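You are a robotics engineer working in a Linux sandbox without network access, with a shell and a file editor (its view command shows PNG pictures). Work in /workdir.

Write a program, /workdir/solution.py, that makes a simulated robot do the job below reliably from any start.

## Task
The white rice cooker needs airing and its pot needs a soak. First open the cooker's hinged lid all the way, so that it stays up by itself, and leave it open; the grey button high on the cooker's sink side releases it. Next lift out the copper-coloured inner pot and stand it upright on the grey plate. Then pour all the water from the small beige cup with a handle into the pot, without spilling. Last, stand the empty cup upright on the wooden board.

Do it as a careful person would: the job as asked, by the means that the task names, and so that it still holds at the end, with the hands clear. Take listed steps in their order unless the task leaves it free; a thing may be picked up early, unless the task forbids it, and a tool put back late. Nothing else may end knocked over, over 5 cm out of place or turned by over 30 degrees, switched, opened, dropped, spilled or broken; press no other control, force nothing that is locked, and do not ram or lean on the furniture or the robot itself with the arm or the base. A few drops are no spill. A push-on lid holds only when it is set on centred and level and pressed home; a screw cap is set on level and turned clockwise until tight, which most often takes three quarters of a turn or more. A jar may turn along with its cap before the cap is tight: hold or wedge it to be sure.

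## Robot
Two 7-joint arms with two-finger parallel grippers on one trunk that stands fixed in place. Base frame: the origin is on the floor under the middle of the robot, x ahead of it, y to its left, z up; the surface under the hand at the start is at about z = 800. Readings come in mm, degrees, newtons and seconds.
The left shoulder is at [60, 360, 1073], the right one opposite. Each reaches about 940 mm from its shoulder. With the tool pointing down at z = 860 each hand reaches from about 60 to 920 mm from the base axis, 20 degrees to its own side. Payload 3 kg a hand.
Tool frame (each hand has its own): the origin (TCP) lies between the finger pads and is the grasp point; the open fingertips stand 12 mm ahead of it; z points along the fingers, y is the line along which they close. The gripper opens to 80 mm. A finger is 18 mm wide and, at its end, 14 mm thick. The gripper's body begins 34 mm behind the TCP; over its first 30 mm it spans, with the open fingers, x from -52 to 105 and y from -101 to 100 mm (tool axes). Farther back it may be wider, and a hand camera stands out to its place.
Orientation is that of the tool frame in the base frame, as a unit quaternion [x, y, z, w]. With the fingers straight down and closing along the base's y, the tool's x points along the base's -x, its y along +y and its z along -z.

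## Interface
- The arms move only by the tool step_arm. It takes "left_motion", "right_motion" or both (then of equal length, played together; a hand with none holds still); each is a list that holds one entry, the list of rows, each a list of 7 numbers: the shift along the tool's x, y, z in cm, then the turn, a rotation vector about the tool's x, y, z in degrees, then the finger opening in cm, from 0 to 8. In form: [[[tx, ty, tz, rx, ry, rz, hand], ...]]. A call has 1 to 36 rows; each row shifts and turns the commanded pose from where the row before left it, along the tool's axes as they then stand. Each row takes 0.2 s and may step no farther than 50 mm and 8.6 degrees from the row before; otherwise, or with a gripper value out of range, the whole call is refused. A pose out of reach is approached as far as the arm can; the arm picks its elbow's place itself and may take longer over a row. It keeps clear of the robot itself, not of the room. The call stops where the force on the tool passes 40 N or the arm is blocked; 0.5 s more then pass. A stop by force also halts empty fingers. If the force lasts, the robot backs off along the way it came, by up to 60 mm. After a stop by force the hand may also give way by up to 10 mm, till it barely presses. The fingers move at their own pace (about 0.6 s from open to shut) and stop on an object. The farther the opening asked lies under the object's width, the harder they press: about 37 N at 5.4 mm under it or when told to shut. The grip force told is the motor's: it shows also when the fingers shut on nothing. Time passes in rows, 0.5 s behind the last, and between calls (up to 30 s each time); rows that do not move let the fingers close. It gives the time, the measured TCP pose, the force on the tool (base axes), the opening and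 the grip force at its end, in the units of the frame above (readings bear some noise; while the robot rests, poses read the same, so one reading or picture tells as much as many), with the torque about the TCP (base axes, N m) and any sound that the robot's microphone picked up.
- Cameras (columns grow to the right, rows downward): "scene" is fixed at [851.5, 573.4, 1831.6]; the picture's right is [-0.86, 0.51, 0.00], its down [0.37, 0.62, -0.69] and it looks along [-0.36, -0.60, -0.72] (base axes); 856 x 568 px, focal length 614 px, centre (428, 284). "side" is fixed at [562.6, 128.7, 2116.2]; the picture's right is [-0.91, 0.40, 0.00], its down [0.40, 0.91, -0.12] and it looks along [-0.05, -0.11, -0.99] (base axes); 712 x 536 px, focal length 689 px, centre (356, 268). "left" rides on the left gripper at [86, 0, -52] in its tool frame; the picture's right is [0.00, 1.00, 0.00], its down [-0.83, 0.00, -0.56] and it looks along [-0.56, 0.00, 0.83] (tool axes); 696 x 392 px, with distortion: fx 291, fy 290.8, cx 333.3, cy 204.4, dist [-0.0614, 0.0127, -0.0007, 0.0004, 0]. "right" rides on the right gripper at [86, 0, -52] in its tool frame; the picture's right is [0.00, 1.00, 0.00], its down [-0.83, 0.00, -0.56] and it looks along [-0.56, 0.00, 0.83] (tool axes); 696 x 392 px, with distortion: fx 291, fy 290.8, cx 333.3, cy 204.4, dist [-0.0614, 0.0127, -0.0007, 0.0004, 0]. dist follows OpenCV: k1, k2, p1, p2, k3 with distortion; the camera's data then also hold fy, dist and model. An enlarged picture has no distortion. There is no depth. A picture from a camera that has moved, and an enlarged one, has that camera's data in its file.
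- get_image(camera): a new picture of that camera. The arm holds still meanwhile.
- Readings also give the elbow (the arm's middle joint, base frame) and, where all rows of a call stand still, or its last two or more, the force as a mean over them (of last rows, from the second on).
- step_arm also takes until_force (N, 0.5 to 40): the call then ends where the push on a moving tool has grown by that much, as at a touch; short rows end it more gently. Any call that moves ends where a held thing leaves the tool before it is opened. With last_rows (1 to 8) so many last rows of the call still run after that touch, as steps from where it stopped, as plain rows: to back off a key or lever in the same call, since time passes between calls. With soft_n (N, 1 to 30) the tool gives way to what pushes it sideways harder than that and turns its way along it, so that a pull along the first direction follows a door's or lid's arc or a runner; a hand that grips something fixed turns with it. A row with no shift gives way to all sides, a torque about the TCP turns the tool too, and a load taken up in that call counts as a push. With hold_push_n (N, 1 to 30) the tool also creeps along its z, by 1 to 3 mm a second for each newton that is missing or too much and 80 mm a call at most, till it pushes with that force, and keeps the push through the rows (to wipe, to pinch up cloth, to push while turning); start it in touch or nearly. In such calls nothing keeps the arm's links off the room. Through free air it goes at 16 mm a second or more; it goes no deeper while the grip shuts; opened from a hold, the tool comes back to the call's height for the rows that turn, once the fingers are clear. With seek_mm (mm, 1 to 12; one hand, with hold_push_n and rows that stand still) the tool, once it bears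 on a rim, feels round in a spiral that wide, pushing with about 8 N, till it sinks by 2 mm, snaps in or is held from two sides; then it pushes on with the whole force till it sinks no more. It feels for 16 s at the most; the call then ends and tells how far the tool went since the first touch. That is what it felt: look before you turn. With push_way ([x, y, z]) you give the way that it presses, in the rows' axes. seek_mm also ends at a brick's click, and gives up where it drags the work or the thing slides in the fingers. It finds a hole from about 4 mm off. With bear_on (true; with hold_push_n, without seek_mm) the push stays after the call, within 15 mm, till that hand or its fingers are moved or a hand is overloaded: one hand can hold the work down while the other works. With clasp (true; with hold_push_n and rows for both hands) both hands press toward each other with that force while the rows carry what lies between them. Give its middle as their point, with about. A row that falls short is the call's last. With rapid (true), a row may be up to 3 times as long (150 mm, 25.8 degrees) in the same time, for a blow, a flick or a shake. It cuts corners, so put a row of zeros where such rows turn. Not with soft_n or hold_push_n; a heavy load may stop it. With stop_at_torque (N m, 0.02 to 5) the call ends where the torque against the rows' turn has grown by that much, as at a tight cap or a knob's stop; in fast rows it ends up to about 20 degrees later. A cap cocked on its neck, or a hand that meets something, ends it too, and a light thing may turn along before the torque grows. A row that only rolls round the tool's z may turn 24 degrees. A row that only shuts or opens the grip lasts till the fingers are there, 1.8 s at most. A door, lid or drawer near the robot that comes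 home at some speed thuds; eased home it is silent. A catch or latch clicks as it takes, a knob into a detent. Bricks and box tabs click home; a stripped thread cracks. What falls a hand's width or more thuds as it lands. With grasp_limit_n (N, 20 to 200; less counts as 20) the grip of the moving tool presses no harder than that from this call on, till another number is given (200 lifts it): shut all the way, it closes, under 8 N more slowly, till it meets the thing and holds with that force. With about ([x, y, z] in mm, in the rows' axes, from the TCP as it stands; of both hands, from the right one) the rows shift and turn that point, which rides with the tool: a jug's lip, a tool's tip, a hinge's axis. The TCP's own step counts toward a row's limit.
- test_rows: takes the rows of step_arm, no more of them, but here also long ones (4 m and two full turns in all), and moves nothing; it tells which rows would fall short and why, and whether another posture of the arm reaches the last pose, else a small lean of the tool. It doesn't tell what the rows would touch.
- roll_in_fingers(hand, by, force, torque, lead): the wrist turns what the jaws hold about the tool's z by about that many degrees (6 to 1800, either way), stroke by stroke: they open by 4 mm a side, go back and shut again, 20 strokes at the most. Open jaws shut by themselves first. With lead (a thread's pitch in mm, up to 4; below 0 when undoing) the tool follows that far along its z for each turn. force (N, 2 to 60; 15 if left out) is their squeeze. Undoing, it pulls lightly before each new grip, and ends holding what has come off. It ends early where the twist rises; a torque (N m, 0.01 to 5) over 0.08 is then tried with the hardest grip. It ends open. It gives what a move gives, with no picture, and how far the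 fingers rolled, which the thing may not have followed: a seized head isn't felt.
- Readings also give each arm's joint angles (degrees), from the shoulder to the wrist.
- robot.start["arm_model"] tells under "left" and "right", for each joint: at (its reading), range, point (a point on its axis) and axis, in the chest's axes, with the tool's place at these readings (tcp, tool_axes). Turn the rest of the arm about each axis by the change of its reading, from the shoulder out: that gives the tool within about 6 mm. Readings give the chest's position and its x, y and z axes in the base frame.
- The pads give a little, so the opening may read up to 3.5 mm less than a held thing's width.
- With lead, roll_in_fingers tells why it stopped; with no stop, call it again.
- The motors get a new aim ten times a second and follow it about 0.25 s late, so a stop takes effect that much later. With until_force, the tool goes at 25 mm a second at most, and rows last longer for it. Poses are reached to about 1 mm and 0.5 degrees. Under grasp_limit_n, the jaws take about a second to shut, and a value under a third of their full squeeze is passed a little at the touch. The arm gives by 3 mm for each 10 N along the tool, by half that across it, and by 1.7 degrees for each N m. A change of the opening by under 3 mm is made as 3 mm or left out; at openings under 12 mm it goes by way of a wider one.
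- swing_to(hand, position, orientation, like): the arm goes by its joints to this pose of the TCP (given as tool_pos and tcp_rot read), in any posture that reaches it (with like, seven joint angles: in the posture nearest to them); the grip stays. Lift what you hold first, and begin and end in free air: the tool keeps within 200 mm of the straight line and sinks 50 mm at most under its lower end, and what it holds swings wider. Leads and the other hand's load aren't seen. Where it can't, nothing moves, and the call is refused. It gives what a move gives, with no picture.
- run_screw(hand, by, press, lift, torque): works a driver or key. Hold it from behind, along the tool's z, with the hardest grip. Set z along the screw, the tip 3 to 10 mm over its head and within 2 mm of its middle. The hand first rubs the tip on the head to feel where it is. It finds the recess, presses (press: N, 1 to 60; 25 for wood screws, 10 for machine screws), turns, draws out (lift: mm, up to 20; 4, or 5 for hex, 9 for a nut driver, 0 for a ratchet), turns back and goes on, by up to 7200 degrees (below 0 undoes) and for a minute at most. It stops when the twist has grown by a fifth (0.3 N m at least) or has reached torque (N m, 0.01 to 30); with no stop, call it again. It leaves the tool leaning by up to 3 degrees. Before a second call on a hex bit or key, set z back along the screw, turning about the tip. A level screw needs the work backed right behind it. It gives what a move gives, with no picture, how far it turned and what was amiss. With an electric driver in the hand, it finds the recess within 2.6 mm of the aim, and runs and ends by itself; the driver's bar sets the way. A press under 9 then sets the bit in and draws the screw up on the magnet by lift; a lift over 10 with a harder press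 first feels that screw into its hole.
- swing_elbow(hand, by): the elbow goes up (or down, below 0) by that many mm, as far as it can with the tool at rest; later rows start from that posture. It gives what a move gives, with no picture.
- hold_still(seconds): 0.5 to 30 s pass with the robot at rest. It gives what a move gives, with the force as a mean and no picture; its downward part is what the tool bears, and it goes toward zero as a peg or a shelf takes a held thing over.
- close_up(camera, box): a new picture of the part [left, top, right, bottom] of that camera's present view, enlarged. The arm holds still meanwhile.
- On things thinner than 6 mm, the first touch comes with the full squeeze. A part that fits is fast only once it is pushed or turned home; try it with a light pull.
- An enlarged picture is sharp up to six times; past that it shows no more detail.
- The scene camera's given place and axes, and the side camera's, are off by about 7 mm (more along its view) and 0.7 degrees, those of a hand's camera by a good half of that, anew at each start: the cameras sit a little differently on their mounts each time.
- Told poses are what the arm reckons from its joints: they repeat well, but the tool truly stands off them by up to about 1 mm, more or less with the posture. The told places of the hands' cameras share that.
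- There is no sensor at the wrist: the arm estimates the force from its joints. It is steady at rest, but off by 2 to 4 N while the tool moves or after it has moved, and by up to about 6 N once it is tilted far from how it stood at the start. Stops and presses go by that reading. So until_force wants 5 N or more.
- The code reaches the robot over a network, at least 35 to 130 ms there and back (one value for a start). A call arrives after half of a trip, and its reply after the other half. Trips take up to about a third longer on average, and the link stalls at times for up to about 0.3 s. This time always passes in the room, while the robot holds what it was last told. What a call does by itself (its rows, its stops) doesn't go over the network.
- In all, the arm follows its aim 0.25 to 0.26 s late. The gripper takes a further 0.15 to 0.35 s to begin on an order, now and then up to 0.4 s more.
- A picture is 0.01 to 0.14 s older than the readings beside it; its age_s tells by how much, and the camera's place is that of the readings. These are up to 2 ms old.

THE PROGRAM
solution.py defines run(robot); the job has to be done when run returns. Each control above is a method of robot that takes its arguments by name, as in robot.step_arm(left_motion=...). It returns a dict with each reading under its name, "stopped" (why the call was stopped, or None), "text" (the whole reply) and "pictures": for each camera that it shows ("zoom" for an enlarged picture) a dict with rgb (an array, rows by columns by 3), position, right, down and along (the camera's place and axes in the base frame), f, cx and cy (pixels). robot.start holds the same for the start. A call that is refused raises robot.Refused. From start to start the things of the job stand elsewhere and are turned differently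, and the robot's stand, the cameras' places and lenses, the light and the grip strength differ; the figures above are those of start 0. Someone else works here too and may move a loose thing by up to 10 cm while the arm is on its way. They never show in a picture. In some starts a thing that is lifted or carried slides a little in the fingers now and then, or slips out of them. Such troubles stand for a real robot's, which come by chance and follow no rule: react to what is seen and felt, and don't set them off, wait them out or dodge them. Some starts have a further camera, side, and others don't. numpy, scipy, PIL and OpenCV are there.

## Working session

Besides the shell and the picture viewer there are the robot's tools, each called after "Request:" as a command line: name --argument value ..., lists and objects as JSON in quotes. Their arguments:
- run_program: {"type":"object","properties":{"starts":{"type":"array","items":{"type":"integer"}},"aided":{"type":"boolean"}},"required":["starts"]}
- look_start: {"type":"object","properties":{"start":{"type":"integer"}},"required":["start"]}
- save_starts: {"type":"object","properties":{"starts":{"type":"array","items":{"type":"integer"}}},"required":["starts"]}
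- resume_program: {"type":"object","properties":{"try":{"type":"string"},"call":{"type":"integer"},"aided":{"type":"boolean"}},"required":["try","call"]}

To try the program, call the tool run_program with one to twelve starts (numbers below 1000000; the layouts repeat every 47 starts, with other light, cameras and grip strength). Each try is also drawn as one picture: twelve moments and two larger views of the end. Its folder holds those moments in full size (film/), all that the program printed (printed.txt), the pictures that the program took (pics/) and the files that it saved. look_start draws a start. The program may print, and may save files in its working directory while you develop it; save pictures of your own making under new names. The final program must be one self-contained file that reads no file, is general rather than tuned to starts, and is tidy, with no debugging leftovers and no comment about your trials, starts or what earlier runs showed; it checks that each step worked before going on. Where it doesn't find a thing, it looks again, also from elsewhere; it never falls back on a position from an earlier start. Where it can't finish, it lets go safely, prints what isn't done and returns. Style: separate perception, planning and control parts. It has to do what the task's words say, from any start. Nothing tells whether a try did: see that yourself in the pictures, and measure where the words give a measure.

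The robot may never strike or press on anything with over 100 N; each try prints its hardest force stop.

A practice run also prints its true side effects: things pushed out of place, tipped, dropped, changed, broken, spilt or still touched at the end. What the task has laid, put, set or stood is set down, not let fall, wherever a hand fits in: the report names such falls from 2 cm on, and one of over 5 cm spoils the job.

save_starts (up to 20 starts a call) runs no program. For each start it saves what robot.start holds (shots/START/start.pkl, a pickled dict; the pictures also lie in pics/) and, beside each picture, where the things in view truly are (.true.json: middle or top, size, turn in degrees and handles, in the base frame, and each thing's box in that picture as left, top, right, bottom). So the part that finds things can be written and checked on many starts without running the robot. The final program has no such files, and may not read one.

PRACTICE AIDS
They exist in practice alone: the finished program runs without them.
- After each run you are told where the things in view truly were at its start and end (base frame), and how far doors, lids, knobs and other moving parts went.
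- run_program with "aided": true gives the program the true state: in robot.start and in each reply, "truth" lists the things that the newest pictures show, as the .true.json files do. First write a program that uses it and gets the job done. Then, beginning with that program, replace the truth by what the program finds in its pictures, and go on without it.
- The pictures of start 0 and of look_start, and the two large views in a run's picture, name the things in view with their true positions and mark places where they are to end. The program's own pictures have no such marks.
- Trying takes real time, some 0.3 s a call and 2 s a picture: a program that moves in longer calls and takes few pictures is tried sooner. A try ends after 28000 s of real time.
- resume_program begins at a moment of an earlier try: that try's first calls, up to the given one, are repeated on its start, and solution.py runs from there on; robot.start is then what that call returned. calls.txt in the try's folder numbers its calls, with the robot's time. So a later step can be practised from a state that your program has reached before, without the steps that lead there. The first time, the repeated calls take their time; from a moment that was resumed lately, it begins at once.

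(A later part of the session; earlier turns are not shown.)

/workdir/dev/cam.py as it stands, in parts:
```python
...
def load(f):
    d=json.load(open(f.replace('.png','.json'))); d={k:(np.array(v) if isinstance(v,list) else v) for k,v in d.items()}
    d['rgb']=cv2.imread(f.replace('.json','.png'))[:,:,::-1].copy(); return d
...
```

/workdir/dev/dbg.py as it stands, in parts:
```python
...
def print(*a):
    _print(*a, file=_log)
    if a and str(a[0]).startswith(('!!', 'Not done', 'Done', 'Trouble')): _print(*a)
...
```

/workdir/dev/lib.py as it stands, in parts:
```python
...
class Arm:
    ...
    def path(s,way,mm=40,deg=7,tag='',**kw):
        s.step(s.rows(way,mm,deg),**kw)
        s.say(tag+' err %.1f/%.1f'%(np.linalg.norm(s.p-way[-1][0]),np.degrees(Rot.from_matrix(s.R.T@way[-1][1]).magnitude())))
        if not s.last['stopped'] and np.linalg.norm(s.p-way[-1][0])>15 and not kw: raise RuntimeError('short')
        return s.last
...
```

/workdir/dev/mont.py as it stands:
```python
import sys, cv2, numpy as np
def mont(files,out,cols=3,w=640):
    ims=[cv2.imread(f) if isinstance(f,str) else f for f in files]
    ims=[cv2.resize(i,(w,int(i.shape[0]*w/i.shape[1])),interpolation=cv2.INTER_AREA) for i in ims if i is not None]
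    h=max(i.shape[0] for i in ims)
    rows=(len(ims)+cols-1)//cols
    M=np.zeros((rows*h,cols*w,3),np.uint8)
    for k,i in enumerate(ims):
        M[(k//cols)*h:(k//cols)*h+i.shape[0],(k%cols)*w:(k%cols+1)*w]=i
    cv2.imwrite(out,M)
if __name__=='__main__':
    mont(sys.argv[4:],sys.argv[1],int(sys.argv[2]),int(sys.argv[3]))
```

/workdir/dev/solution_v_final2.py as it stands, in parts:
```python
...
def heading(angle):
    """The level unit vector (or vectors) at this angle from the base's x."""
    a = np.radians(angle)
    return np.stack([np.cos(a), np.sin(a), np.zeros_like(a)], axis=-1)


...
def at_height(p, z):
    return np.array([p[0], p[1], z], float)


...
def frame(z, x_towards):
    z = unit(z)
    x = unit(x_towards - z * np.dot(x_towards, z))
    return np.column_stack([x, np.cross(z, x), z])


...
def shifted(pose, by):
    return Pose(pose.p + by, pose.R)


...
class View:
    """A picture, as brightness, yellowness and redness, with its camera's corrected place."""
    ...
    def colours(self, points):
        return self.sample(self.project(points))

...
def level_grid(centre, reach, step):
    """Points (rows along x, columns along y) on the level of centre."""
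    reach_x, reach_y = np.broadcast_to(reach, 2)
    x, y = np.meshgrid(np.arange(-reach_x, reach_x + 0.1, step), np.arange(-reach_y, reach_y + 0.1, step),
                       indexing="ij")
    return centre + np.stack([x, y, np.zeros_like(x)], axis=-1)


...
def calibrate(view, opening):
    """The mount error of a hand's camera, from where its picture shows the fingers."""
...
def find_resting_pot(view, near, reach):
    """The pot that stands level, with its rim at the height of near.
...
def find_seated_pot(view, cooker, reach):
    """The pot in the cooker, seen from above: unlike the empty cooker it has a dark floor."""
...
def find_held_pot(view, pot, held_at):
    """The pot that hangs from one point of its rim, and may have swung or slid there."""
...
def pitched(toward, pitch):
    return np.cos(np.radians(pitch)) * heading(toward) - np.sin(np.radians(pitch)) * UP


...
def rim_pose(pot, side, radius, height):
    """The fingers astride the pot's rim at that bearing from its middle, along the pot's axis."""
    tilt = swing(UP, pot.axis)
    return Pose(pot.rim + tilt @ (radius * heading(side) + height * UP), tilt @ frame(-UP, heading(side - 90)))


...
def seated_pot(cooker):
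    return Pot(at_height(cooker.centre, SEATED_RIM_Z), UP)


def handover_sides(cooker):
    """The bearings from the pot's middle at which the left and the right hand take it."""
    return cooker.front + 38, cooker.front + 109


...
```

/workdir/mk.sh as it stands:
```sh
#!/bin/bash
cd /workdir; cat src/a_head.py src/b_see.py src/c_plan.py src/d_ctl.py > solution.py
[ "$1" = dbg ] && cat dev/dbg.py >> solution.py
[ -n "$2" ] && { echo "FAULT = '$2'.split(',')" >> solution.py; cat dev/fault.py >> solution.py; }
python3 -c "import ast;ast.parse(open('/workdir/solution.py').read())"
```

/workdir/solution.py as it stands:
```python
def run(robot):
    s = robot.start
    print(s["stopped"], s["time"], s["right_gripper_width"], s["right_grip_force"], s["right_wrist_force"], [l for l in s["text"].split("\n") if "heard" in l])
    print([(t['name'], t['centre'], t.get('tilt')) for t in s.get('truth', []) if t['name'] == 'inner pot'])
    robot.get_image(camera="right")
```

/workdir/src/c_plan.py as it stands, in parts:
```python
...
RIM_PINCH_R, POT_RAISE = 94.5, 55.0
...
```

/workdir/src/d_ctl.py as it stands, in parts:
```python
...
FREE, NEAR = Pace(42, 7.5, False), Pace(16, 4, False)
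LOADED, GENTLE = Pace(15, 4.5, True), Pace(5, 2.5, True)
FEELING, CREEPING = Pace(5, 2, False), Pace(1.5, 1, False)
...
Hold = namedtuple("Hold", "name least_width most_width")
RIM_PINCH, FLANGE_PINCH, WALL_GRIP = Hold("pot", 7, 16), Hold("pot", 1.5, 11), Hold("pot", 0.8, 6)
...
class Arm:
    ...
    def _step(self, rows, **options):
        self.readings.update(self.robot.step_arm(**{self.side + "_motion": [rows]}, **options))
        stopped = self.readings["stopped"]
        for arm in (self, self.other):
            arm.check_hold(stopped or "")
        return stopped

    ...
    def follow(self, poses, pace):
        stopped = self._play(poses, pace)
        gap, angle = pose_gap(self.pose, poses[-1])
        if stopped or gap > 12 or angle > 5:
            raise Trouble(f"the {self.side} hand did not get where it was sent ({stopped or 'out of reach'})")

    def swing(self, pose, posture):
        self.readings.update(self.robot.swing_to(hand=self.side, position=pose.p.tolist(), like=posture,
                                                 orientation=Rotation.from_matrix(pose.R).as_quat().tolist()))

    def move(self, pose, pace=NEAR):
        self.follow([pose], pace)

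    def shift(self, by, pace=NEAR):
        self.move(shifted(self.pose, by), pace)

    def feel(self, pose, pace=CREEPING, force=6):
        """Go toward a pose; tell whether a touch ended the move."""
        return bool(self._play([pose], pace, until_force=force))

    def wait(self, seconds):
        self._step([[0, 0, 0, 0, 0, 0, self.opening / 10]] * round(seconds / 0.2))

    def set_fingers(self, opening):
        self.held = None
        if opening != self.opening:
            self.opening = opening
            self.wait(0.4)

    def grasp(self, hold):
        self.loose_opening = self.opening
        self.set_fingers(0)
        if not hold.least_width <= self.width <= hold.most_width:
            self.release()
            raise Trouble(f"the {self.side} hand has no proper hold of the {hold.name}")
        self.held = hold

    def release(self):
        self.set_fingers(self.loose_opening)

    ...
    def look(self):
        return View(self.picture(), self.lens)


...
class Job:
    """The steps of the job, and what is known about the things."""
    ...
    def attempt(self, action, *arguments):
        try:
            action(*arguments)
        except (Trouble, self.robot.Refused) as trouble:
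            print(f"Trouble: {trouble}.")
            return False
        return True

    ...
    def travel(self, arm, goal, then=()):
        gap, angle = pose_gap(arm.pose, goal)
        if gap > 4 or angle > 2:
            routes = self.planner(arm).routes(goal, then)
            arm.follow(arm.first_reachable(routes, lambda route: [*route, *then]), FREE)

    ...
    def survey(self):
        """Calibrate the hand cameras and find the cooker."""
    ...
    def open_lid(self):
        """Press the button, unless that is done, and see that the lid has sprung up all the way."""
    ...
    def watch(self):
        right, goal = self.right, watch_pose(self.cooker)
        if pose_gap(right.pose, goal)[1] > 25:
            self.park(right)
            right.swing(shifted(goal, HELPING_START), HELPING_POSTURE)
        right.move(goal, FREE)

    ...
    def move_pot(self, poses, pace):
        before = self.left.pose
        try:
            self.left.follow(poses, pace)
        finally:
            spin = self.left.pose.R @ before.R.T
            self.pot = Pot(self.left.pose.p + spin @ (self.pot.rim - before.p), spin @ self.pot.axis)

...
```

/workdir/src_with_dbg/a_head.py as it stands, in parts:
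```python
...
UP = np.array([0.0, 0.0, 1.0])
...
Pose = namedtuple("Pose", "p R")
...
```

```bash
cd /workdir && ls dev; cat > dev/pinch.py <<'E'


# ---- experiment
def _truth(job):
    r = job.robot.get_image(camera='right')
    t = [t for t in r.get('truth', []) if t['name'] == 'inner pot']
    return (t[0]['centre'], t[0].get('tilt')) if t else None

def trial(job, pitch, radius, height, lower=0, limit=None, raise_=55.0):
    self = job
    left, right = self.arms
    left_side, right_side = handover_sides(self.cooker)
    def fp(pot, radius, height):
        place = pot.rim + swing(UP, pot.axis) @ (radius * heading(right_side)) + height * UP
        return Pose(place, frame(pitched(right_side + 180, pitch), heading(right_side - 90)))
    left.set_fingers(30); right.set_fingers(26)
    self.pot = None
    self.watch()
    self.travel(left, rim_pose(seated_pot(self.cooker), left_side, RIM_PINCH_R, 120))
    self.pot = find_seated_pot(left.look(), self.cooker, 40)
    left.follow([rim_pose(self.pot, left_side, RIM_PINCH_R, h) for h in (60, 20)], NEAR)
    left.feel(rim_pose(self.pot, left_side, RIM_PINCH_R, 1))
    left.grasp(RIM_PINCH)
    pinch = self.pot.rim + RIM_PINCH_R * heading(left_side) + raise_ * UP
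    self.move_pot([shifted(left.pose, raise_ * UP)], GENTLE)
    self.pot = find_held_pot(right.look(), self.pot, pinch)
    right.move(fp(self.pot, 140, height + 2))
    touched = right.feel(fp(self.pot, radius, height), FEELING)
    q = np.round(np.degrees(right.joints))
    if limit: right._step([[0, 0, 0, 0, 0, 0, 2.6]], grasp_limit_n=limit)
    right.grasp(Hold('pot', 0.3, 14))
    w0, g, t0 = right.width, right.readings['right_grip_force'], _truth(job)
    if lower: left.shift(-lower * UP, GENTLE)
    w1 = right.width
    left.release()
    left.wait(0.6)
    return 'HELD touched %s grip %s w %s %s %s F %s %s -> %s q %s' % (touched, g, w0, w1, right.width, right.readings['right_wrist_force'], t0, _truth(job), q)

def run(robot):
    job = Job(robot)
    job.survey(); job.open_lid()
    for args in TRIALS:
        try: out = trial(job, *args)
        except (Trouble, robot.Refused) as t: out = 'LOST %s' % t
        print(args, out[:260])
        for arm in job.arms: arm.release()
        for arm in job.arms: job.attempt(job.withdraw, arm)
E
cat > dev/pinch.sh <<'E'
#!/bin/bash
cd /workdir; ./mk.sh; cat dev/pinch.py >> solution.py; echo "TRIALS = $1" >> solution.py
E
chmod +x dev/pinch.sh; dev/pinch.sh "[(25,103,1)]*2+[(25,100,0)]*2+[(25,97,-1)]*2+[(25,103,1,20)]*2+[(15,103,1)]*2+[(15,100,0)]*2+[(8,103,0)]*2"
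```

```text
brief.py
cam.py
dbg.py
dv.py
e1.py
e2.py
ends_039.png
fault.py
fing0.py
hist.py
lib.py
mont.py
solution_v_final1.py
solution_v_final2.py
summ.py
t1.py
t10.py
t11.py
t12.py
t13.py
t14.py
t15.py
t16.py
t17.py
t2.py
t3.py
t4.py
t5.py
t6.py
t7.py
t8.py
t9.py
t_cal.py
t_cal2.py
```

Request:
run_program --starts '[23]' --aided true

```text
start 23: the program ran to its end; ended at 433 s after 266 calls; force stops 0; side effects: none; picture: runs/042_start23/film.png
truly, at the start (base frame, mm): rice cooker lid middle [767.0, 160.0, 1016.0], turned to 1.5 degrees (shut 0.0, open 86.0); side plate middle [342.0, 134.0, 810.0], turned 19.0 degrees; cup middle [387.0, -89.0, 834.0], turned 12.0 degrees; wooden board middle [454.0, -334.0, 806.0], turned -134.0 degrees
truly, at the end (base frame, mm): rice cooker lid middle [789.0, 22.0, 1121.0], turned to 86.0 degrees (shut 0.0, open 86.0); inner pot middle [766.0, 162.0, 926.0], turned -92.0 degrees; side plate middle [342.0, 134.0, 810.0], turned 19.0 degrees; cup middle [387.0, -89.0, 834.0], turned 12.0 degrees; wooden board middle [454.0, -334.0, 806.0], turned -134.0 degrees; lid release button middle [741.0, 300.0, 963.0], slid to -0.0 (shut 0.0, open 5.0); rice cooker middle [765.0, 163.0, 894.0], turned -80.0 degrees; cook lever middle [739.0, 314.0, 885.0], slid to -0.0 (shut 0.0, open 14.0); hand towel middle [569.0, -17.0, 811.0], its own corners [[490.0, -63.0, 803.0], [500.0, -68.0, 808.0], [504.0, -85.0, 809.0], [491.0, -61.0, 821.0]], 29% lying open; plush cloth middle [568.0, 172.0, 806.0], its own corners [[479.0, 291.0, 803.0], [483.0, 57.0, 804.0], [545.0, 54.0, 808.0], [518.0, 289.0, 809.0]], 58% lying open; stove knob middle [711.0, -162.0, 850.0], turned to 0.0 degrees (shut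 0.0, open 160.0); rice paddle middle [826.0, -182.0, 1054.0], turned 90.0 degrees; steel bowl middle [888.0, -174.0, 988.0], turned -90.0 degrees; saucepan middle [871.0, -217.0, 966.0], turned -110.0 degrees; cast pot lid middle [1036.0, 119.0, 914.0], turned -78.0 degrees; steel pot lid middle [871.0, 432.0, 811.0], turned -90.0 degrees
truly, parts that move: rice cooker lid turns from 0 (shut) to 86 (open) degrees: 1.5 at the start, 1.5 to 86 on the way, 86 at the end; lid release button slides from 0 (shut) to 5 (open) mm: -0 at the start, -0 to 5 on the way, -0 at the end; cook lever slides from 0 (shut) to 14 (open) mm: -0 at the start, -0 to -0 on the way, -0 at the end; tap knob turns from 0 (shut) to 180 (open) degrees: 0 at the start, 0 to 0 on the way, 0 at the end; soap pump slides from 0 (shut) to 16 (open) mm: -0 at the start, -0 to -0 on the way, -0 at the end; right soap box clip turns from 0 (shut) to 90 (open) degrees: 60 at the start, 60 to 60 on the way, 60 at the end; stove knob turns from 0 (shut) to 160 (open) degrees: 0 at the start, 0 to 0 on the way, 0 at the end
(25, 103, 1) LOST the pot slipped out of the right hand
(25, 103, 1) HELD touched False grip 22.3 w 7.0 7.0 5.5 F [3.7, 2.4, 1.3] ([763.0, 165.0, 972.0], 4) -> ([764.0, 159.0, 962.0], 7) q [  -3.   39.   46.   95. -127.   23. -163.]
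(25, 100, 0) HELD touched False grip 23.4 w 7.5 7.5 4.2 F [2.7, 3.6, 0.5] ([763.0, 165.0, 971.0], 4) -> ([764.0, 161.0, 955.0], 9) q [  -2.   39.   45.   94. -128.   23. -161.]
(25, 100, 0) LOST the pot slipped out of the right hand
(25, 97, -1) LOST the pot slipped out of the left hand
(25, 97, -1) HELD touched False grip 23.3 w 8.5 8.5 5.0 F [3.3, 5.5, 0.2] ([764.0, 166.0, 971.0], 5) -> ([763.0, 160.0, 951.0], 8) q [   3.   37.   39.   94. -130.   20. -156.]
(25, 103, 1, 20) HELD touched False grip 23.8 w 8.0 5.5 5.5 F [3.2, 4.4, 0.9] ([761.0, 164.0, 971.0], 5) -> ([760.0, 160.0, 958.0], 4) q [   4.   35.   36.   95. -129.   20. -154.]
(25, 103, 1, 20) HELD touched False grip 23.2 w 7.2 5.2 5.0 F [3.6, 3.9, 0.8] ([762.0, 165.0, 973.0], 4) -> ([762.0, 161.0, 962.0], 7) q [   6.   35.   34.   94. -127.   18. -156.]
(15, 103, 1) HELD touched False grip 23.1 w 6.0 6.0 4.2 F [4.4, 4.7, 1.1] ([761.0, 163.0, 970.0], 5) -> ([761.0, 159.0, 958.0], 5) q [   6.   34.   36.   98. -151.   28. -133.]
(15, 103, 1) HELD touched False grip 23.7 w 5.8 5.8 4.2 F [3.4, 4.5, 1.5] ([760.0, 164.0, 971.0], 4) -> ([761.0, 159.0, 960.0], 5) q [   7.   33.   34.   98. -151.   28. -132.]
(15, 100, 0) HELD touched False grip 23.3 w 5.5 5.5 4.0 F [3.9, 4.9, 1.3] ([762.0, 166.0, 972.0], 4) -> ([762.0, 161.0, 960.0], 7) q [   9.   33.   32.   96. -150.   26. -132.]
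(15, 100, 0) HELD touched False grip 23.2 w 5.5 5.5 4.0 F [3.7, 4.9, 1.2] ([762.0, 166.0, 972.0], 4) -> ([762.0, 160.0, 959.0], 7) q [  10.   33.   31.   96. -150.   26. -132.]
(8, 103, 0) HELD touched False grip 22.6 w 4.5 4.5 3.5 F [3.6, 3.5, 1.2] ([761.0, 164.0, 972.0], 4) -> ([762.0, 159.0, 963.0], 5) q [  11.   32.   31.  100. -159.   35. -123.]
(8, 103, 0) HELD touched False grip 23.2 w 4.5 4.5 3.2 F [2.2, 2.8, 1.5] ([763.0, 166.0, 970.0], 6) -> ([763.0, 160.0, 959.0], 8) q [  12.   33.   30.   99. -159.   34. -122.]
```

```bash
cd /workdir && dev/pinch.sh "[(25,103,1,0,20)]*2+[(25,103,1,14,20)]*2+[(16,102,1,0,20)]*2+[(16,102,1,14,20)]*3"
```

```text
(no output)
```

Request:
run_program --starts '[22,23,25,28]' --aided true

```text
start 22: the program ran to its end; ended at 322 s after 195 calls; force stops 0; side effects: none; picture: runs/043_start22/film.png
truly, at the start (base frame, mm): rice cooker lid middle [717.0, 110.0, 1016.0], turned to 1.5 degrees (shut 0.0, open 86.0); side plate middle [287.0, 113.0, 810.0], turned -147.0 degrees; cup middle [246.0, -176.0, 834.0], turned 2.0 degrees; wooden board middle [499.0, -261.0, 806.0], turned 22.0 degrees
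truly, at the end (base frame, mm): rice cooker lid middle [739.0, -29.0, 1121.0], turned to 86.0 degrees (shut 0.0, open 86.0); inner pot middle [716.0, 110.0, 926.0], turned -93.0 degrees; side plate middle [287.0, 113.0, 810.0], turned -147.0 degrees; cup middle [246.0, -176.0, 834.0], turned 2.0 degrees; wooden board middle [499.0, -261.0, 806.0], turned 22.0 degrees; lid release button middle [694.0, 250.0, 963.0], slid to -0.0 (shut 0.0, open 5.0); cook lever middle [692.0, 264.0, 885.0], slid to -0.0 (shut 0.0, open 14.0); rice cooker middle [716.0, 113.0, 894.0], turned -81.0 degrees; plush cloth middle [518.0, 122.0, 806.0], its own corners [[429.0, 241.0, 803.0], [433.0, 7.0, 804.0], [495.0, 4.0, 808.0], [468.0, 239.0, 809.0]], 58% lying open; hand towel middle [519.0, -67.0, 811.0], its own corners [[440.0, -113.0, 803.0], [450.0, -118.0, 808.0], [454.0, -135.0, 809.0], [441.0, -111.0, 821.0]], 29% lying open; rice paddle middle [776.0, -232.0, 1054.0], turned 90.0 degrees; stove knob middle [661.0, -212.0, 850.0], turned to 0.0 degrees (shut 0.0, open 160.0); steel bowl middle [838.0, -224.0, 988.0], turned -90.0 degrees; saucepan middle [821.0, -267.0, 966.0], turned -110.0 degrees; steel pot lid middle [821.0, 382.0, 811.0], turned -90.0 degrees; gas stove middle [830.0, -217.0, 861.0], turned -90.0 degrees
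truly, parts that move: rice cooker lid turns from 0 (shut) to 86 (open) degrees: 1.5 at the start, 1.5 to 86 on the way, 86 at the end; lid release button slides from 0 (shut) to 5 (open) mm: -0 at the start, -0 to 4.7 on the way, -0 at the end; cook lever slides from 0 (shut) to 14 (open) mm: -0 at the start, -0 to -0 on the way, -0 at the end; tap knob turns from 0 (shut) to 180 (open) degrees: 0 at the start, 0 to 0 on the way, 0 at the end; soap pump slides from 0 (shut) to 16 (open) mm: -0 at the start, -0 to -0 on the way, -0 at the end; right soap box clip turns from 0 (shut) to 90 (open) degrees: 60 at the start, 60 to 60 on the way, 60 at the end; stove knob turns from 0 (shut) to 160 (open) degrees: 0 at the start, 0 to 0 on the way, 0 at the end
(25, 103, 1, 0, 20) LOST the pot slipped out of the right hand
(25, 103, 1, 0, 20) LOST the pot slipped out of the right hand
(25, 103, 1, 14, 20) HELD touched False grip 20.1 w 8.4 6.0 5.6 F [1.5, 1.4, -2.0] ([712.0, 112.0, 970.0], 6) -> ([713.0, 109.0, 958.0], 5) q [  34.   20.    1.  106. -148.   12. -118.]
(25, 103, 1, 14, 20) HELD touched False grip 20.6 w 8.0 5.8 5.6 F [2.3, 1.1, -3.3] ([712.0, 114.0, 973.0], 4) -> ([713.0, 108.0, 962.0], 5) q [  34.   19.    1.  106. -148.   12. -119.]
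(16, 102, 1, 0, 20) HELD touched False grip 17.0 w 5.0 5.0 4.0 F [1.0, 2.0, -4.0] ([714.0, 116.0, 971.0], 5) -> ([715.0, 110.0, 962.0], 9) q [  35.   19.    2.  109. -157.   24. -109.]
(16, 102, 1, 0, 20) HELD touched False grip 16.7 w 5.6 5.6 4.0 F [3.1, 0.6, -1.2] ([714.0, 115.0, 972.0], 4) -> ([714.0, 110.0, 960.0], 8) q [  33.   18.    4.  110. -158.   24. -109.]
(16, 102, 1, 14, 20) HELD touched False grip 15.9 w 6.0 5.0 4.6 F [2.8, 4.5, -1.7] ([712.0, 113.0, 971.0], 5) -> ([712.0, 110.0, 965.0], 5) q [  33.   18.    4.  111. -158.   25. -109.]
(16, 102, 1, 14, 20) HELD touched False grip 21.3 w 6.2 5.0 4.8 F [3.3, 1.6, -0.6] ([713.0, 114.0, 972.0], 4) -> ([713.0, 109.0, 964.0], 6) q [  32.   18.    5.  111. -158.   24. -109.]
(16, 102, 1, 14, 20) HELD touched False grip 16.8 w 6.0 5.2 4.2 F [2.4, -1.0, -3.7] ([712.0, 117.0, 975.0], 2) -> ([713.0, 109.0, 961.0], 7) q [  32.   18.    6.  111. -158.   25. -109.]

start 23: the program ran to its end; ended at 299 s after 193 calls; force stops 0; side effects: none; picture: runs/043_start23/film.png
truly, at the start (base frame, mm): rice cooker lid middle [767.0, 160.0, 1016.0], turned to 1.5 degrees (shut 0.0, open 86.0); side plate middle [342.0, 134.0, 810.0], turned 19.0 degrees; cup middle [387.0, -89.0, 834.0], turned 12.0 degrees; wooden board middle [454.0, -334.0, 806.0], turned -134.0 degrees
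truly, at the end (base frame, mm): rice cooker lid middle [789.0, 21.0, 1121.0], turned to 86.0 degrees (shut 0.0, open 86.0); inner pot middle [766.0, 160.0, 926.0], turned -92.0 degrees; side plate middle [342.0, 134.0, 810.0], turned 19.0 degrees; cup middle [387.0, -89.0, 834.0], turned 12.0 degrees; wooden board middle [454.0, -334.0, 806.0], turned -134.0 degrees; lid release button middle [744.0, 300.0, 963.0], slid to -0.0 (shut 0.0, open 5.0); rice cooker middle [766.0, 163.0, 894.0], turned -81.0 degrees; cook lever middle [742.0, 314.0, 885.0], slid to -0.0 (shut 0.0, open 14.0); hand towel middle [569.0, -17.0, 811.0], its own corners [[490.0, -63.0, 803.0], [500.0, -68.0, 808.0], [504.0, -85.0, 809.0], [491.0, -61.0, 821.0]], 29% lying open; plush cloth middle [568.0, 172.0, 806.0], its own corners [[479.0, 291.0, 803.0], [483.0, 57.0, 804.0], [545.0, 54.0, 808.0], [518.0, 289.0, 809.0]], 58% lying open; rice paddle middle [826.0, -182.0, 1054.0], turned 90.0 degrees; stove knob middle [711.0, -162.0, 850.0], turned to 0.0 degrees (shut 0.0, open 160.0); steel bowl middle [888.0, -174.0, 988.0], turned -90.0 degrees; saucepan middle [871.0, -217.0, 966.0], turned -110.0 degrees; gas stove middle [880.0, -167.0, 861.0], turned -90.0 degrees; steel pot lid middle [871.0, 432.0, 811.0], turned -90.0 degrees
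truly, parts that move: rice cooker lid turns from 0 (shut) to 86 (open) degrees: 1.5 at the start, 1.5 to 86 on the way, 86 at the end; lid release button slides from 0 (shut) to 5 (open) mm: -0 at the start, -0 to 4.2 on the way, -0 at the end; cook lever slides from 0 (shut) to 14 (open) mm: -0 at the start, -0 to -0 on the way, -0 at the end; tap knob turns from 0 (shut) to 180 (open) degrees: 0 at the start, 0 to 0 on the way, 0 at the end; soap pump slides from 0 (shut) to 16 (open) mm: -0 at the start, -0 to -0 on the way, -0 at the end; right soap box clip turns from 0 (shut) to 90 (open) degrees: 60 at the start, 60 to 60 on the way, 60 at the end; stove knob turns from 0 (shut) to 160 (open) degrees: 0 at the start, 0 to 0 on the way, 0 at the end
(25, 103, 1, 0, 20) LOST the pot slipped out of the right hand
(25, 103, 1, 0, 20) LOST the pot slipped out of the right hand
(25, 103, 1, 14, 20) LOST the pot slipped out of the right hand
(25, 103, 1, 14, 20) HELD touched False grip 19.2 w 7.2 5.5 5.5 F [4.3, 3.5, 1.9] ([761.0, 163.0, 974.0], 4) -> ([761.0, 161.0, 965.0], 5) q [  -0.   37.   42.   95. -129.   22. -158.]
(16, 102, 1, 0, 20) HELD touched False grip 18.7 w 6.2 6.2 4.0 F [3.4, 3.2, 0.5] ([764.0, 165.0, 971.0], 5) -> ([764.0, 160.0, 955.0], 8) q [  -2.   38.   45.   97. -149.   29. -142.]
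(16, 102, 1, 0, 20) HELD touched False grip 19.2 w 6.2 6.2 3.5 F [1.8, 2.2, 1.6] ([762.0, 164.0, 972.0], 5) -> ([763.0, 161.0, 956.0], 8) q [  -2.   38.   46.   98. -147.   29. -143.]
(16, 102, 1, 14, 20) HELD touched False grip 19.8 w 6.0 5.0 4.5 F [1.8, 4.7, 2.2] ([762.0, 164.0, 972.0], 4) -> ([762.0, 159.0, 962.0], 5) q [  -1.   38.   45.   98. -148.   29. -141.]
(16, 102, 1, 14, 20) HELD touched False grip 20.0 w 6.0 5.0 4.5 F [2.7, 4.8, 0.7] ([761.0, 164.0, 972.0], 4) -> ([763.0, 159.0, 962.0], 5) q [   1.   36.   43.   98. -148.   29. -139.]
(16, 102, 1, 14, 20) HELD touched False grip 22.6 w 5.5 5.0 4.8 F [4.0, 5.2, 0.6] ([761.0, 163.0, 973.0], 4) -> ([762.0, 160.0, 966.0], 5) q [   3.   35.   40.   97. -147.   27. -139.]

start 25: the program crashed; ended at 101 s after 63 calls; force stops 0; side effects: none; picture: runs/043_start25/film.png
truly, at the start (base frame, mm): rice cooker lid middle [817.0, 60.0, 1016.0], turned to 1.5 degrees (shut 0.0, open 86.0); side plate middle [368.0, 185.0, 810.0], turned 5.0 degrees; cup middle [462.0, -374.0, 834.0], turned -104.0 degrees; wooden board middle [633.0, -361.0, 806.0], turned -79.0 degrees
truly, at the end (base frame, mm): rice cooker lid middle [839.0, -78.0, 1121.0], turned to 86.0 degrees (shut 0.0, open 86.0); inner pot middle [815.0, 62.0, 926.0], turned -99.0 degrees; side plate middle [368.0, 185.0, 810.0], turned 5.0 degrees; cup middle [462.0, -374.0, 834.0], turned -104.0 degrees; wooden board middle [633.0, -361.0, 806.0], turned -79.0 degrees; lid release button middle [793.0, 200.0, 963.0], slid to -0.0 (shut 0.0, open 5.0); rice cooker middle [816.0, 63.0, 894.0], turned -81.0 degrees; cook lever middle [791.0, 214.0, 885.0], slid to -0.0 (shut 0.0, open 14.0); hand towel middle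 [619.0, -117.0, 811.0], its own corners [[540.0, -163.0, 803.0], [550.0, -168.0, 808.0], [554.0, -185.0, 809.0], [541.0, -161.0, 821.0]], 29% lying open; plush cloth middle [618.0, 72.0, 806.0], its own corners [[529.0, 191.0, 803.0], [533.0, -43.0, 804.0], [595.0, -46.0, 808.0], [568.0, 189.0, 809.0]], 58% lying open; rice paddle middle [876.0, -282.0, 1054.0], turned 90.0 degrees; stove knob middle [761.0, -262.0, 850.0], turned to 0.0 degrees (shut 0.0, open 160.0); steel bowl middle [938.0, -274.0, 988.0], turned -90.0 degrees; steel pot lid middle [921.0, 332.0, 811.0], turned -90.0 degrees; cast pot lid middle [1086.0, 19.0, 914.0], turned -78.0 degrees; saucepan middle [921.0, -317.0, 966.0], turned -110.0 degrees
truly, parts that move: rice cooker lid turns from 0 (shut) to 86 (open) degrees: 1.5 at the start, 1.5 to 86 on the way, 86 at the end; lid release button slides from 0 (shut) to 5 (open) mm: -0 at the start, -0 to 4.8 on the way, -0 at the end; cook lever slides from 0 (shut) to 14 (open) mm: -0 at the start, -0 to -0 on the way, -0 at the end; tap knob turns from 0 (shut) to 180 (open) degrees: 0 at the start, 0 to 0 on the way, 0 at the end; soap pump slides from 0 (shut) to 16 (open) mm: -0 at the start, -0 to -0 on the way, -0 at the end; right soap box clip turns from 0 (shut) to 90 (open) degrees: 60 at the start, 60 to 60 on the way, 60 at the end; stove knob turns from 0 (shut) to 160 (open) degrees: 0 at the start, 0 to 0 on the way, 0 at the end
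(25, 103, 1, 0, 20) HELD touched False grip 29.8 w 7.2 7.2 5.5 F [2.1, 3.0, 1.1] ([811.0, 65.0, 975.0], 2) -> ([813.0, 59.0, 965.0], 5) q [ 155.  -48. -117.   98. -135.   23. -172.]
(25, 103, 1, 0, 20) HELD touched False grip 29.2 w 7.2 7.2 5.3 F [2.0, 4.1, 0.4] ([811.0, 67.0, 975.0], 2) -> ([813.0, 59.0, 964.0], 6) q [ 156.  -48. -118.   98. -134.   22. -172.]
Traceback (most recent call last):
  File "solution.py", line 1631, in run
    try: out = trial(job, *args)
               ~~~~~^^^^^^^^^^^^
  File "solution.py", line 1609, in trial
    left.follow([rim_pose(self.pot, left_side, RIM_PINCH_R, h) for h in (60, 20)], NEAR)
                 ~~~~~~~~^^^^^^^^^^^^^^^^^^^^^^^^^^^^^^^^^^^^^
  File "solution.py", line 854, in rim_pose
    tilt = swing(UP, pot.axis)
                     ^^^^^^^^
AttributeError: 'NoneType' object has no attribute 'axis'

start 28: the program ran to its end; ended at 315 s after 196 calls; force stops 0; side effects: none; picture: runs/043_start28/film.png
truly, at the start (base frame, mm): rice cooker lid middle [867.0, 110.0, 1016.0], turned to 1.5 degrees (shut 0.0, open 86.0); side plate middle [435.0, 296.0, 810.0], turned 84.0 degrees; cup middle [370.0, -300.0, 834.0], turned -69.0 degrees; wooden board middle [592.0, -335.0, 806.0], turned -159.0 degrees
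truly, at the end (base frame, mm): rice cooker lid middle [889.0, -29.0, 1121.0], turned to 86.0 degrees (shut 0.0, open 86.0); inner pot middle [867.0, 111.0, 926.0], turned -91.0 degrees; side plate middle [435.0, 296.0, 810.0], turned 84.0 degrees; cup middle [370.0, -300.0, 834.0], turned -69.0 degrees; wooden board middle [592.0, -335.0, 806.0], turned -159.0 degrees; lid release button middle [844.0, 250.0, 963.0], slid to -0.0 (shut 0.0, open 5.0); rice cooker middle [866.0, 113.0, 894.0], turned -81.0 degrees; cook lever middle [842.0, 264.0, 885.0], slid to -0.0 (shut 0.0, open 14.0); plush cloth middle [668.0, 122.0, 806.0], its own corners [[579.0, 241.0, 803.0], [583.0, 7.0, 804.0], [645.0, 4.0, 808.0], [618.0, 239.0, 809.0]], 58% lying open; hand towel middle [669.0, -67.0, 811.0], its own corners [[590.0, -113.0, 803.0], [600.0, -118.0, 808.0], [604.0, -135.0, 809.0], [591.0, -111.0, 821.0]], 29% lying open; rice paddle middle [926.0, -232.0, 1054.0], turned 90.0 degrees; stove knob middle [811.0, -212.0, 850.0], turned to 0.0 degrees (shut 0.0, open 160.0); steel bowl middle [988.0, -224.0, 988.0], turned -90.0 degrees; saucepan middle [971.0, -267.0, 966.0], turned -110.0 degrees; gas stove middle [980.0, -217.0, 861.0], turned -90.0 degrees; steel pot lid middle [971.0, 382.0, 811.0], turned -90.0 degrees
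truly, parts that move: rice cooker lid turns from 0 (shut) to 86 (open) degrees: 1.5 at the start, 1.5 to 86 on the way, 86 at the end; lid release button slides from 0 (shut) to 5 (open) mm: -0 at the start, -0 to 3.3 on the way, -0 at the end; cook lever slides from 0 (shut) to 14 (open) mm: -0 at the start, -0 to -0 on the way, -0 at the end; tap knob turns from 0 (shut) to 180 (open) degrees: 0 at the start, 0 to 0 on the way, 0 at the end; soap pump slides from 0 (shut) to 16 (open) mm: -0 at the start, -0 to -0 on the way, -0 at the end; right soap box clip turns from 0 (shut) to 90 (open) degrees: 60 at the start, 60 to 60 on the way, 60 at the end; stove knob turns from 0 (shut) to 160 (open) degrees: 0 at the start, 0 to 0 on the way, 0 at the end
(25, 103, 1, 0, 20) LOST the pot slipped out of the left hand
(25, 103, 1, 0, 20) HELD touched False grip 24.4 w 8.2 8.2 5.3 F [4.3, 4.4, -2.8] ([862.0, 113.0, 971.0], 5) -> ([863.0, 109.0, 957.0], 5) q [  29.   44.   -4.   67. -135.   -4. -133.]
(25, 103, 1, 14, 20) HELD touched False grip 31.7 w 7.7 6.4 6.2 F [5.5, 3.6, -2.5] ([864.0, 114.0, 972.0], 5) -> ([863.0, 110.0, 964.0], 6) q [  30.   46.   -7.   65. -132.   -6. -134.]
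(25, 103, 1, 14, 20) HELD touched False grip 21.1 w 8.0 6.2 6.1 F [6.9, 4.7, -2.4] ([862.0, 113.0, 972.0], 4) -> ([862.0, 110.0, 964.0], 5) q [  29.   45.   -6.   66. -134.   -5. -133.]
(16, 102, 1, 0, 20) HELD touched False grip 28.5 w 6.9 6.9 3.7 F [5.4, 4.6, -2.1] ([863.0, 113.0, 969.0], 7) -> ([863.0, 109.0, 949.0], 7) q [  15.   43.   18.   76. -160.   12. -121.]
(16, 102, 1, 0, 20) HELD touched False grip 21.4 w 5.6 5.6 4.3 F [5.5, 3.1, -4.1] ([862.0, 115.0, 973.0], 4) -> ([863.0, 110.0, 962.0], 6) q [  15.   43.   19.   75. -157.   11. -125.]
(16, 102, 1, 14, 20) HELD touched False grip 21.1 w 5.4 4.8 4.6 F [4.1, 3.5, -4.4] ([862.0, 114.0, 972.0], 5) -> ([862.0, 111.0, 966.0], 6) q [  15.   43.   19.   74. -157.   11. -125.]
(16, 102, 1, 14, 20) HELD touched False grip 21.1 w 5.3 4.8 4.6 F [4.9, 2.8, -3.5] ([862.0, 115.0, 974.0], 4) -> ([862.0, 111.0, 967.0], 6) q [  12.   43.   22.   75. -155.   12. -129.]
(16, 102, 1, 14, 20) HELD touched False grip 21.4 w 6.1 5.1 5.0 F [5.2, 3.0, -4.4] ([861.0, 113.0, 971.0], 4) -> ([861.0, 110.0, 962.0], 5) q [  12.   43.   22.   76. -157.   12. -127.]
```

```bash
cd /workdir && ./mk.sh; ls runs/043_start25/pics | grep png | tr '\n' ' '; python3 - <<'E'
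import pickle,glob
import numpy as np
f=sorted(glob.glob('/workdir/shots/*/start.pkl'))[0]
s=pickle.load(open(f,'rb'))
print(s['arm_model']['right']['range'])
E
L=$(ls runs/043_start25/pics/*_left.png | tail -3 | tr '\n' ' '); python3 dev/mont.py dev/m.png 2 696 $L
```

```text
000_left.png 000_right.png 000_scene.png 000_side.png 001_left.png 002_right.png 007_left.png 009_left.png 021_right.png 029_left.png 035_right.png 041_right.png 045_right.png 053_left.png 060_right.png 066_right.png 070_right.png 078_left.png [[-164.0, 164.0], [-99.0, 99.0], [-164.0, 164.0], [6.0, 174.0], [-164.0, 164.0], [-33.0, 179.0], [-209.0, 119.0]]
```

View /workdir/dev/m.png

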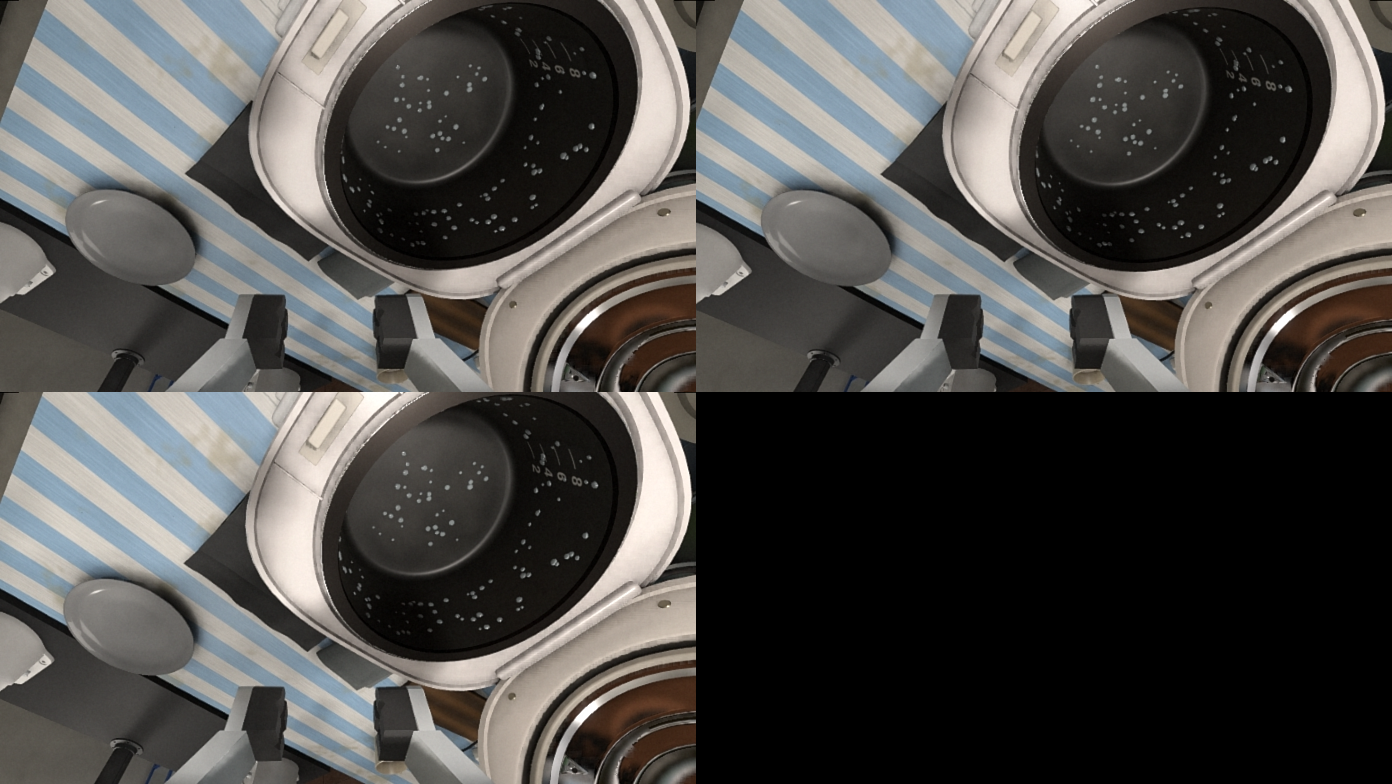

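```bash
cd /workdir && cat dev/lib.py | head -40; cat > dev/t18.py <<'E'
import sys, json, glob, pickle, numpy as np
sys.path.insert(0,'/workdir')
from solution import *
from PIL import Image
def pic(f):
    j=json.load(open(f[:-4]+'.json')); j=dict(j.get('camera',j)) if isinstance(j.get('camera'),dict) else j
    j['rgb']=np.array(Image.open(f).convert('RGB')); return j
d='runs/043_start25/pics/'
print({k:v for k,v in pic(d+'001_left.png').items() if k!='rgb'})
lens=calibrate(View(pic(d+'001_left.png')),80)
for n in ('029','053','078'):
    v=View(pic(d+n+'_left.png'),lens)
    pot=find_resting_pot(v,np.array([817,61,986.]),40)
    fl=v.colours(level_grid(pot.rim-115*UP,45,5))[...,0]
    print(n,pot,np.mean(fl>-0.8),np.nanpercentile(fl,[10,25,50,75,90]).round(2))
E
python3 dev/t18.py; ls runs/*/see_*find_seated_pot.pkl | wc -l
```

```text
import numpy as np, cv2, pickle, json, os
from scipy.spatial.transform import Rotation as Rot
np.set_printoptions(precision=1, suppress=True, linewidth=200)
UP=np.array([0,0,1.])
def unit(v):
    v=np.asarray(v,float); return v/np.linalg.norm(v)
def frame(z,xhint):
    z=unit(z); x=np.asarray(xhint,float); x=unit(x-z*(x@z)); return np.column_stack([x,np.cross(z,x),z])
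def rot(axis,deg): return Rot.from_rotvec(unit(axis)*np.radians(deg)).as_matrix()
DOWN=frame([0,0,-1],[-1,0,0])
class Arm:
    def __init__(s,robot,side,st):
        s.r=robot; s.side=side; s.st=st; s.grip=8.0 if st['last'][side+'_grip_force']<3 and st['last'][side+'_gripper_width']>70 else 0
    @property
    def last(s): return s.st['last']
    @property
    def p(s): return np.array(s.last[s.side+'_tool_pos'],float)
    @property
    def R(s): return Rot.from_quat(s.last[s.side+'_tcp_rot']).as_matrix()
    @property
    def F(s): return np.array(s.last[s.side+'_wrist_force'],float)
    def rows(s,way,mm=40,deg=7):
        p,R=s.p,s.R; rows=[]
        for p1,R1 in way:
            p1=np.asarray(p1,float)
            rv=Rot.from_matrix(R.T@R1).as_rotvec()
            n=max(1,int(np.ceil(max(np.linalg.norm(p1-p)/mm,np.degrees(np.linalg.norm(rv))/deg))))
            d=(p1-p)/n; dR=Rot.from_rotvec(rv/n).as_matrix()
            for k in range(n):
                rows.append([*(R.T@d/10),*np.degrees(rv/n),s.grip]); R=R@dR
            p,R=p1,R1
        return [[float(v) for v in r] for r in rows]
    def say(s,tag=''):
        L=s.last;k=s.side
        print(tag,k,'t',L['time'],'p',s.p,'z',np.round(s.R[:,2],2).tolist(),'F',s.F,'M',L[k+'_moment'],'w',L[k+'_gripper_width'],'g',L[k+'_grip_force'],'q',L[k+'_joint angles'],'el',L[k+'_elbow'],'stop',L['stopped'], L.get('sound'))
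    def step(s,rows,**kw):
        for i in range(0,len(rows),36):
            s.st['last']=s.r.step_arm(**{s.side+'_motion':[rows[i:i+36]]},**kw)
            if s.last['stopped']: break
        return s.last
{'position': [223.4, 128.9, 1517.6], 'right': [0.0036, 1.0, -0.0002], 'down': [0.8267, -0.0029, 0.5627], 'along': [0.5627, -0.0022, -0.8267], 'f': 291.0, 'cx': 333.3, 'cy': 204.4, 'fy': 290.8, 'dist': [-0.0614, 0.0127, -0.0007, 0.0004, 0], 'model': 'radial', 'age_s': 0.105}
029 Pot(rim=array([813.77738139,  66.16066646, 987.53433777]), axis=array([0., 0., 1.])) 0.2077562326869806 [-1.1  -1.02 -0.91 -0.83 -0.7 ]
053 Pot(rim=array([812.03791629,  64.16200002, 986.82366874]), axis=array([0., 0., 1.])) 0.23822714681440443 [-1.09 -1.   -0.89 -0.8  -0.69]
078 Pot(rim=array([812.55013375,  65.91676648, 987.3726401 ]), axis=array([0., 0., 1.])) 0.4155124653739612 [-1.02 -0.92 -0.83 -0.74 -0.63]
41
```

```bash
cd /workdir && cat > dev/t19.py <<'E'
import sys, json, glob, pickle, numpy as np, re
sys.path.insert(0,'/workdir')
from solution import *
from PIL import Image
def pic(f):
    j=json.load(open(f[:-4]+'.json'))
    j['rgb']=np.array(Image.open(f).convert('RGB')); return j
out=[]
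for f in sorted(glob.glob('runs/*/see_*find_seated_pot.pkl')):
    s=pickle.load(open(f,'rb'))
    v=View(s['picture'],Lens(*s['lens']))
    c=s['args'][0][1][0]
    pot=find_resting_pot(v,at_height(c,986),40)
    t=s['truth'].get('inner pot',{}).get('centre')
    if pot is None: print(f,'none',t); continue
    fl=v.colours(level_grid(pot.rim-115*UP,45,5))[...,0]
    out.append((np.nanmedian(fl),f,np.nanpercentile(fl,[10,50,65,90]).round(2),t))
for d in sorted(glob.glob('runs/03[19]_start*')):
    L=sorted(glob.glob(d+'/pics/*_left.png'))
    lens=calibrate(View(pic(L[1])),80)
    f=L[4]; p=pic(f); v=View(p,lens)
    near=at_height(np.array(p['position'])+[0,-30,0],986)
    pot=find_resting_pot(v,near,150)
    if pot is None: print(f,'none'); continue
    fl=v.colours(level_grid(pot.rim-115*UP,45,5))[...,0]
    out.append((np.nanmedian(fl),f,np.nanpercentile(fl,[10,50,65,90]).round(2),pot.rim.round()))
for o in sorted(out,key=lambda o:o[0])[-22:]: print(o[1:])
print('darkest',min(o[0] for o in out))
E
python3 dev/t19.py
```

```text
('runs/040_start23/see_09_find_seated_pot.pkl', array([-1.21, -1.02, -0.97, -0.82]), [765.0, 160.0, 926.0])
('runs/040_start23/see_11_find_seated_pot.pkl', array([-1.21, -1.02, -0.98, -0.8 ]), [766.0, 161.0, 926.0])
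('runs/024_start7/see_07_find_seated_pot.pkl', array([-1.22, -1.01, -0.96, -0.8 ]), [767.0, 112.0, 926.0])
('runs/028_start59/see_07_find_seated_pot.pkl', array([-1.23, -1.01, -0.96, -0.77]), [717.0, 111.0, 926.0])
('runs/025_start64/see_07_find_seated_pot.pkl', array([-1.21, -1.01, -0.97, -0.8 ]), [767.0, 62.0, 926.0])
('runs/028_start61/see_07_find_seated_pot.pkl', array([-1.2 , -1.01, -0.96, -0.8 ]), [767.0, 61.0, 926.0])
('runs/027_start54/see_07_find_seated_pot.pkl', array([-1.21, -1.  , -0.95, -0.76]), [767.0, 111.0, 926.0])
('runs/029_start65/see_07_find_seated_pot.pkl', array([-1.21, -1.  , -0.96, -0.8 ]), [817.0, 111.0, 926.0])
('runs/030_start65/see_07_find_seated_pot.pkl', array([-1.21, -1.  , -0.95, -0.79]), [817.0, 111.0, 926.0])
('runs/039_start29/pics/027_left.png', array([-1.19, -0.99, -0.95, -0.78]), array([815., 108., 984.]))
('runs/028_start58/see_07_find_seated_pot.pkl', array([-1.2 , -0.99, -0.93, -0.75]), [817.0, 111.0, 926.0])
('runs/031_start101/pics/027_left.png', array([-1.2 , -0.99, -0.94, -0.77]), array([767., 110., 984.]))
('runs/031_start105/pics/027_left.png', array([-1.18, -0.99, -0.94, -0.77]), array([815., 118., 988.]))
('runs/028_start60/see_09_find_seated_pot.pkl', array([-1.19, -0.99, -0.94, -0.78]), [815.0, 111.0, 926.0])
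('runs/039_start23/pics/028_left.png', array([-1.19, -0.99, -0.94, -0.78]), array([767., 162., 984.]))
('runs/040_start23/see_07_find_seated_pot.pkl', array([-1.18, -0.98, -0.94, -0.78]), [767.0, 162.0, 926.0])
('runs/039_start27/pics/028_left.png', array([-1.16, -0.97, -0.92, -0.76]), array([767., 161., 984.]))
('runs/040_start23/see_13_find_seated_pot.pkl', array([-1.17, -0.97, -0.93, -0.76]), [771.0, 161.0, 926.0])
('runs/028_start60/see_07_find_seated_pot.pkl', array([-1.17, -0.97, -0.93, -0.76]), [817.0, 112.0, 926.0])
('runs/039_start20/pics/029_left.png', array([-1.15, -0.94, -0.9 , -0.73]), array([768., 111., 984.]))
('runs/031_start94/pics/027_left.png', array([-1.13, -0.93, -0.89, -0.69]), array([818.,  61., 984.]))
('runs/039_start25/pics/029_left.png', array([-1.11, -0.91, -0.86, -0.72]), array([813.,  66., 988.]))
darkest -1.2596618
```

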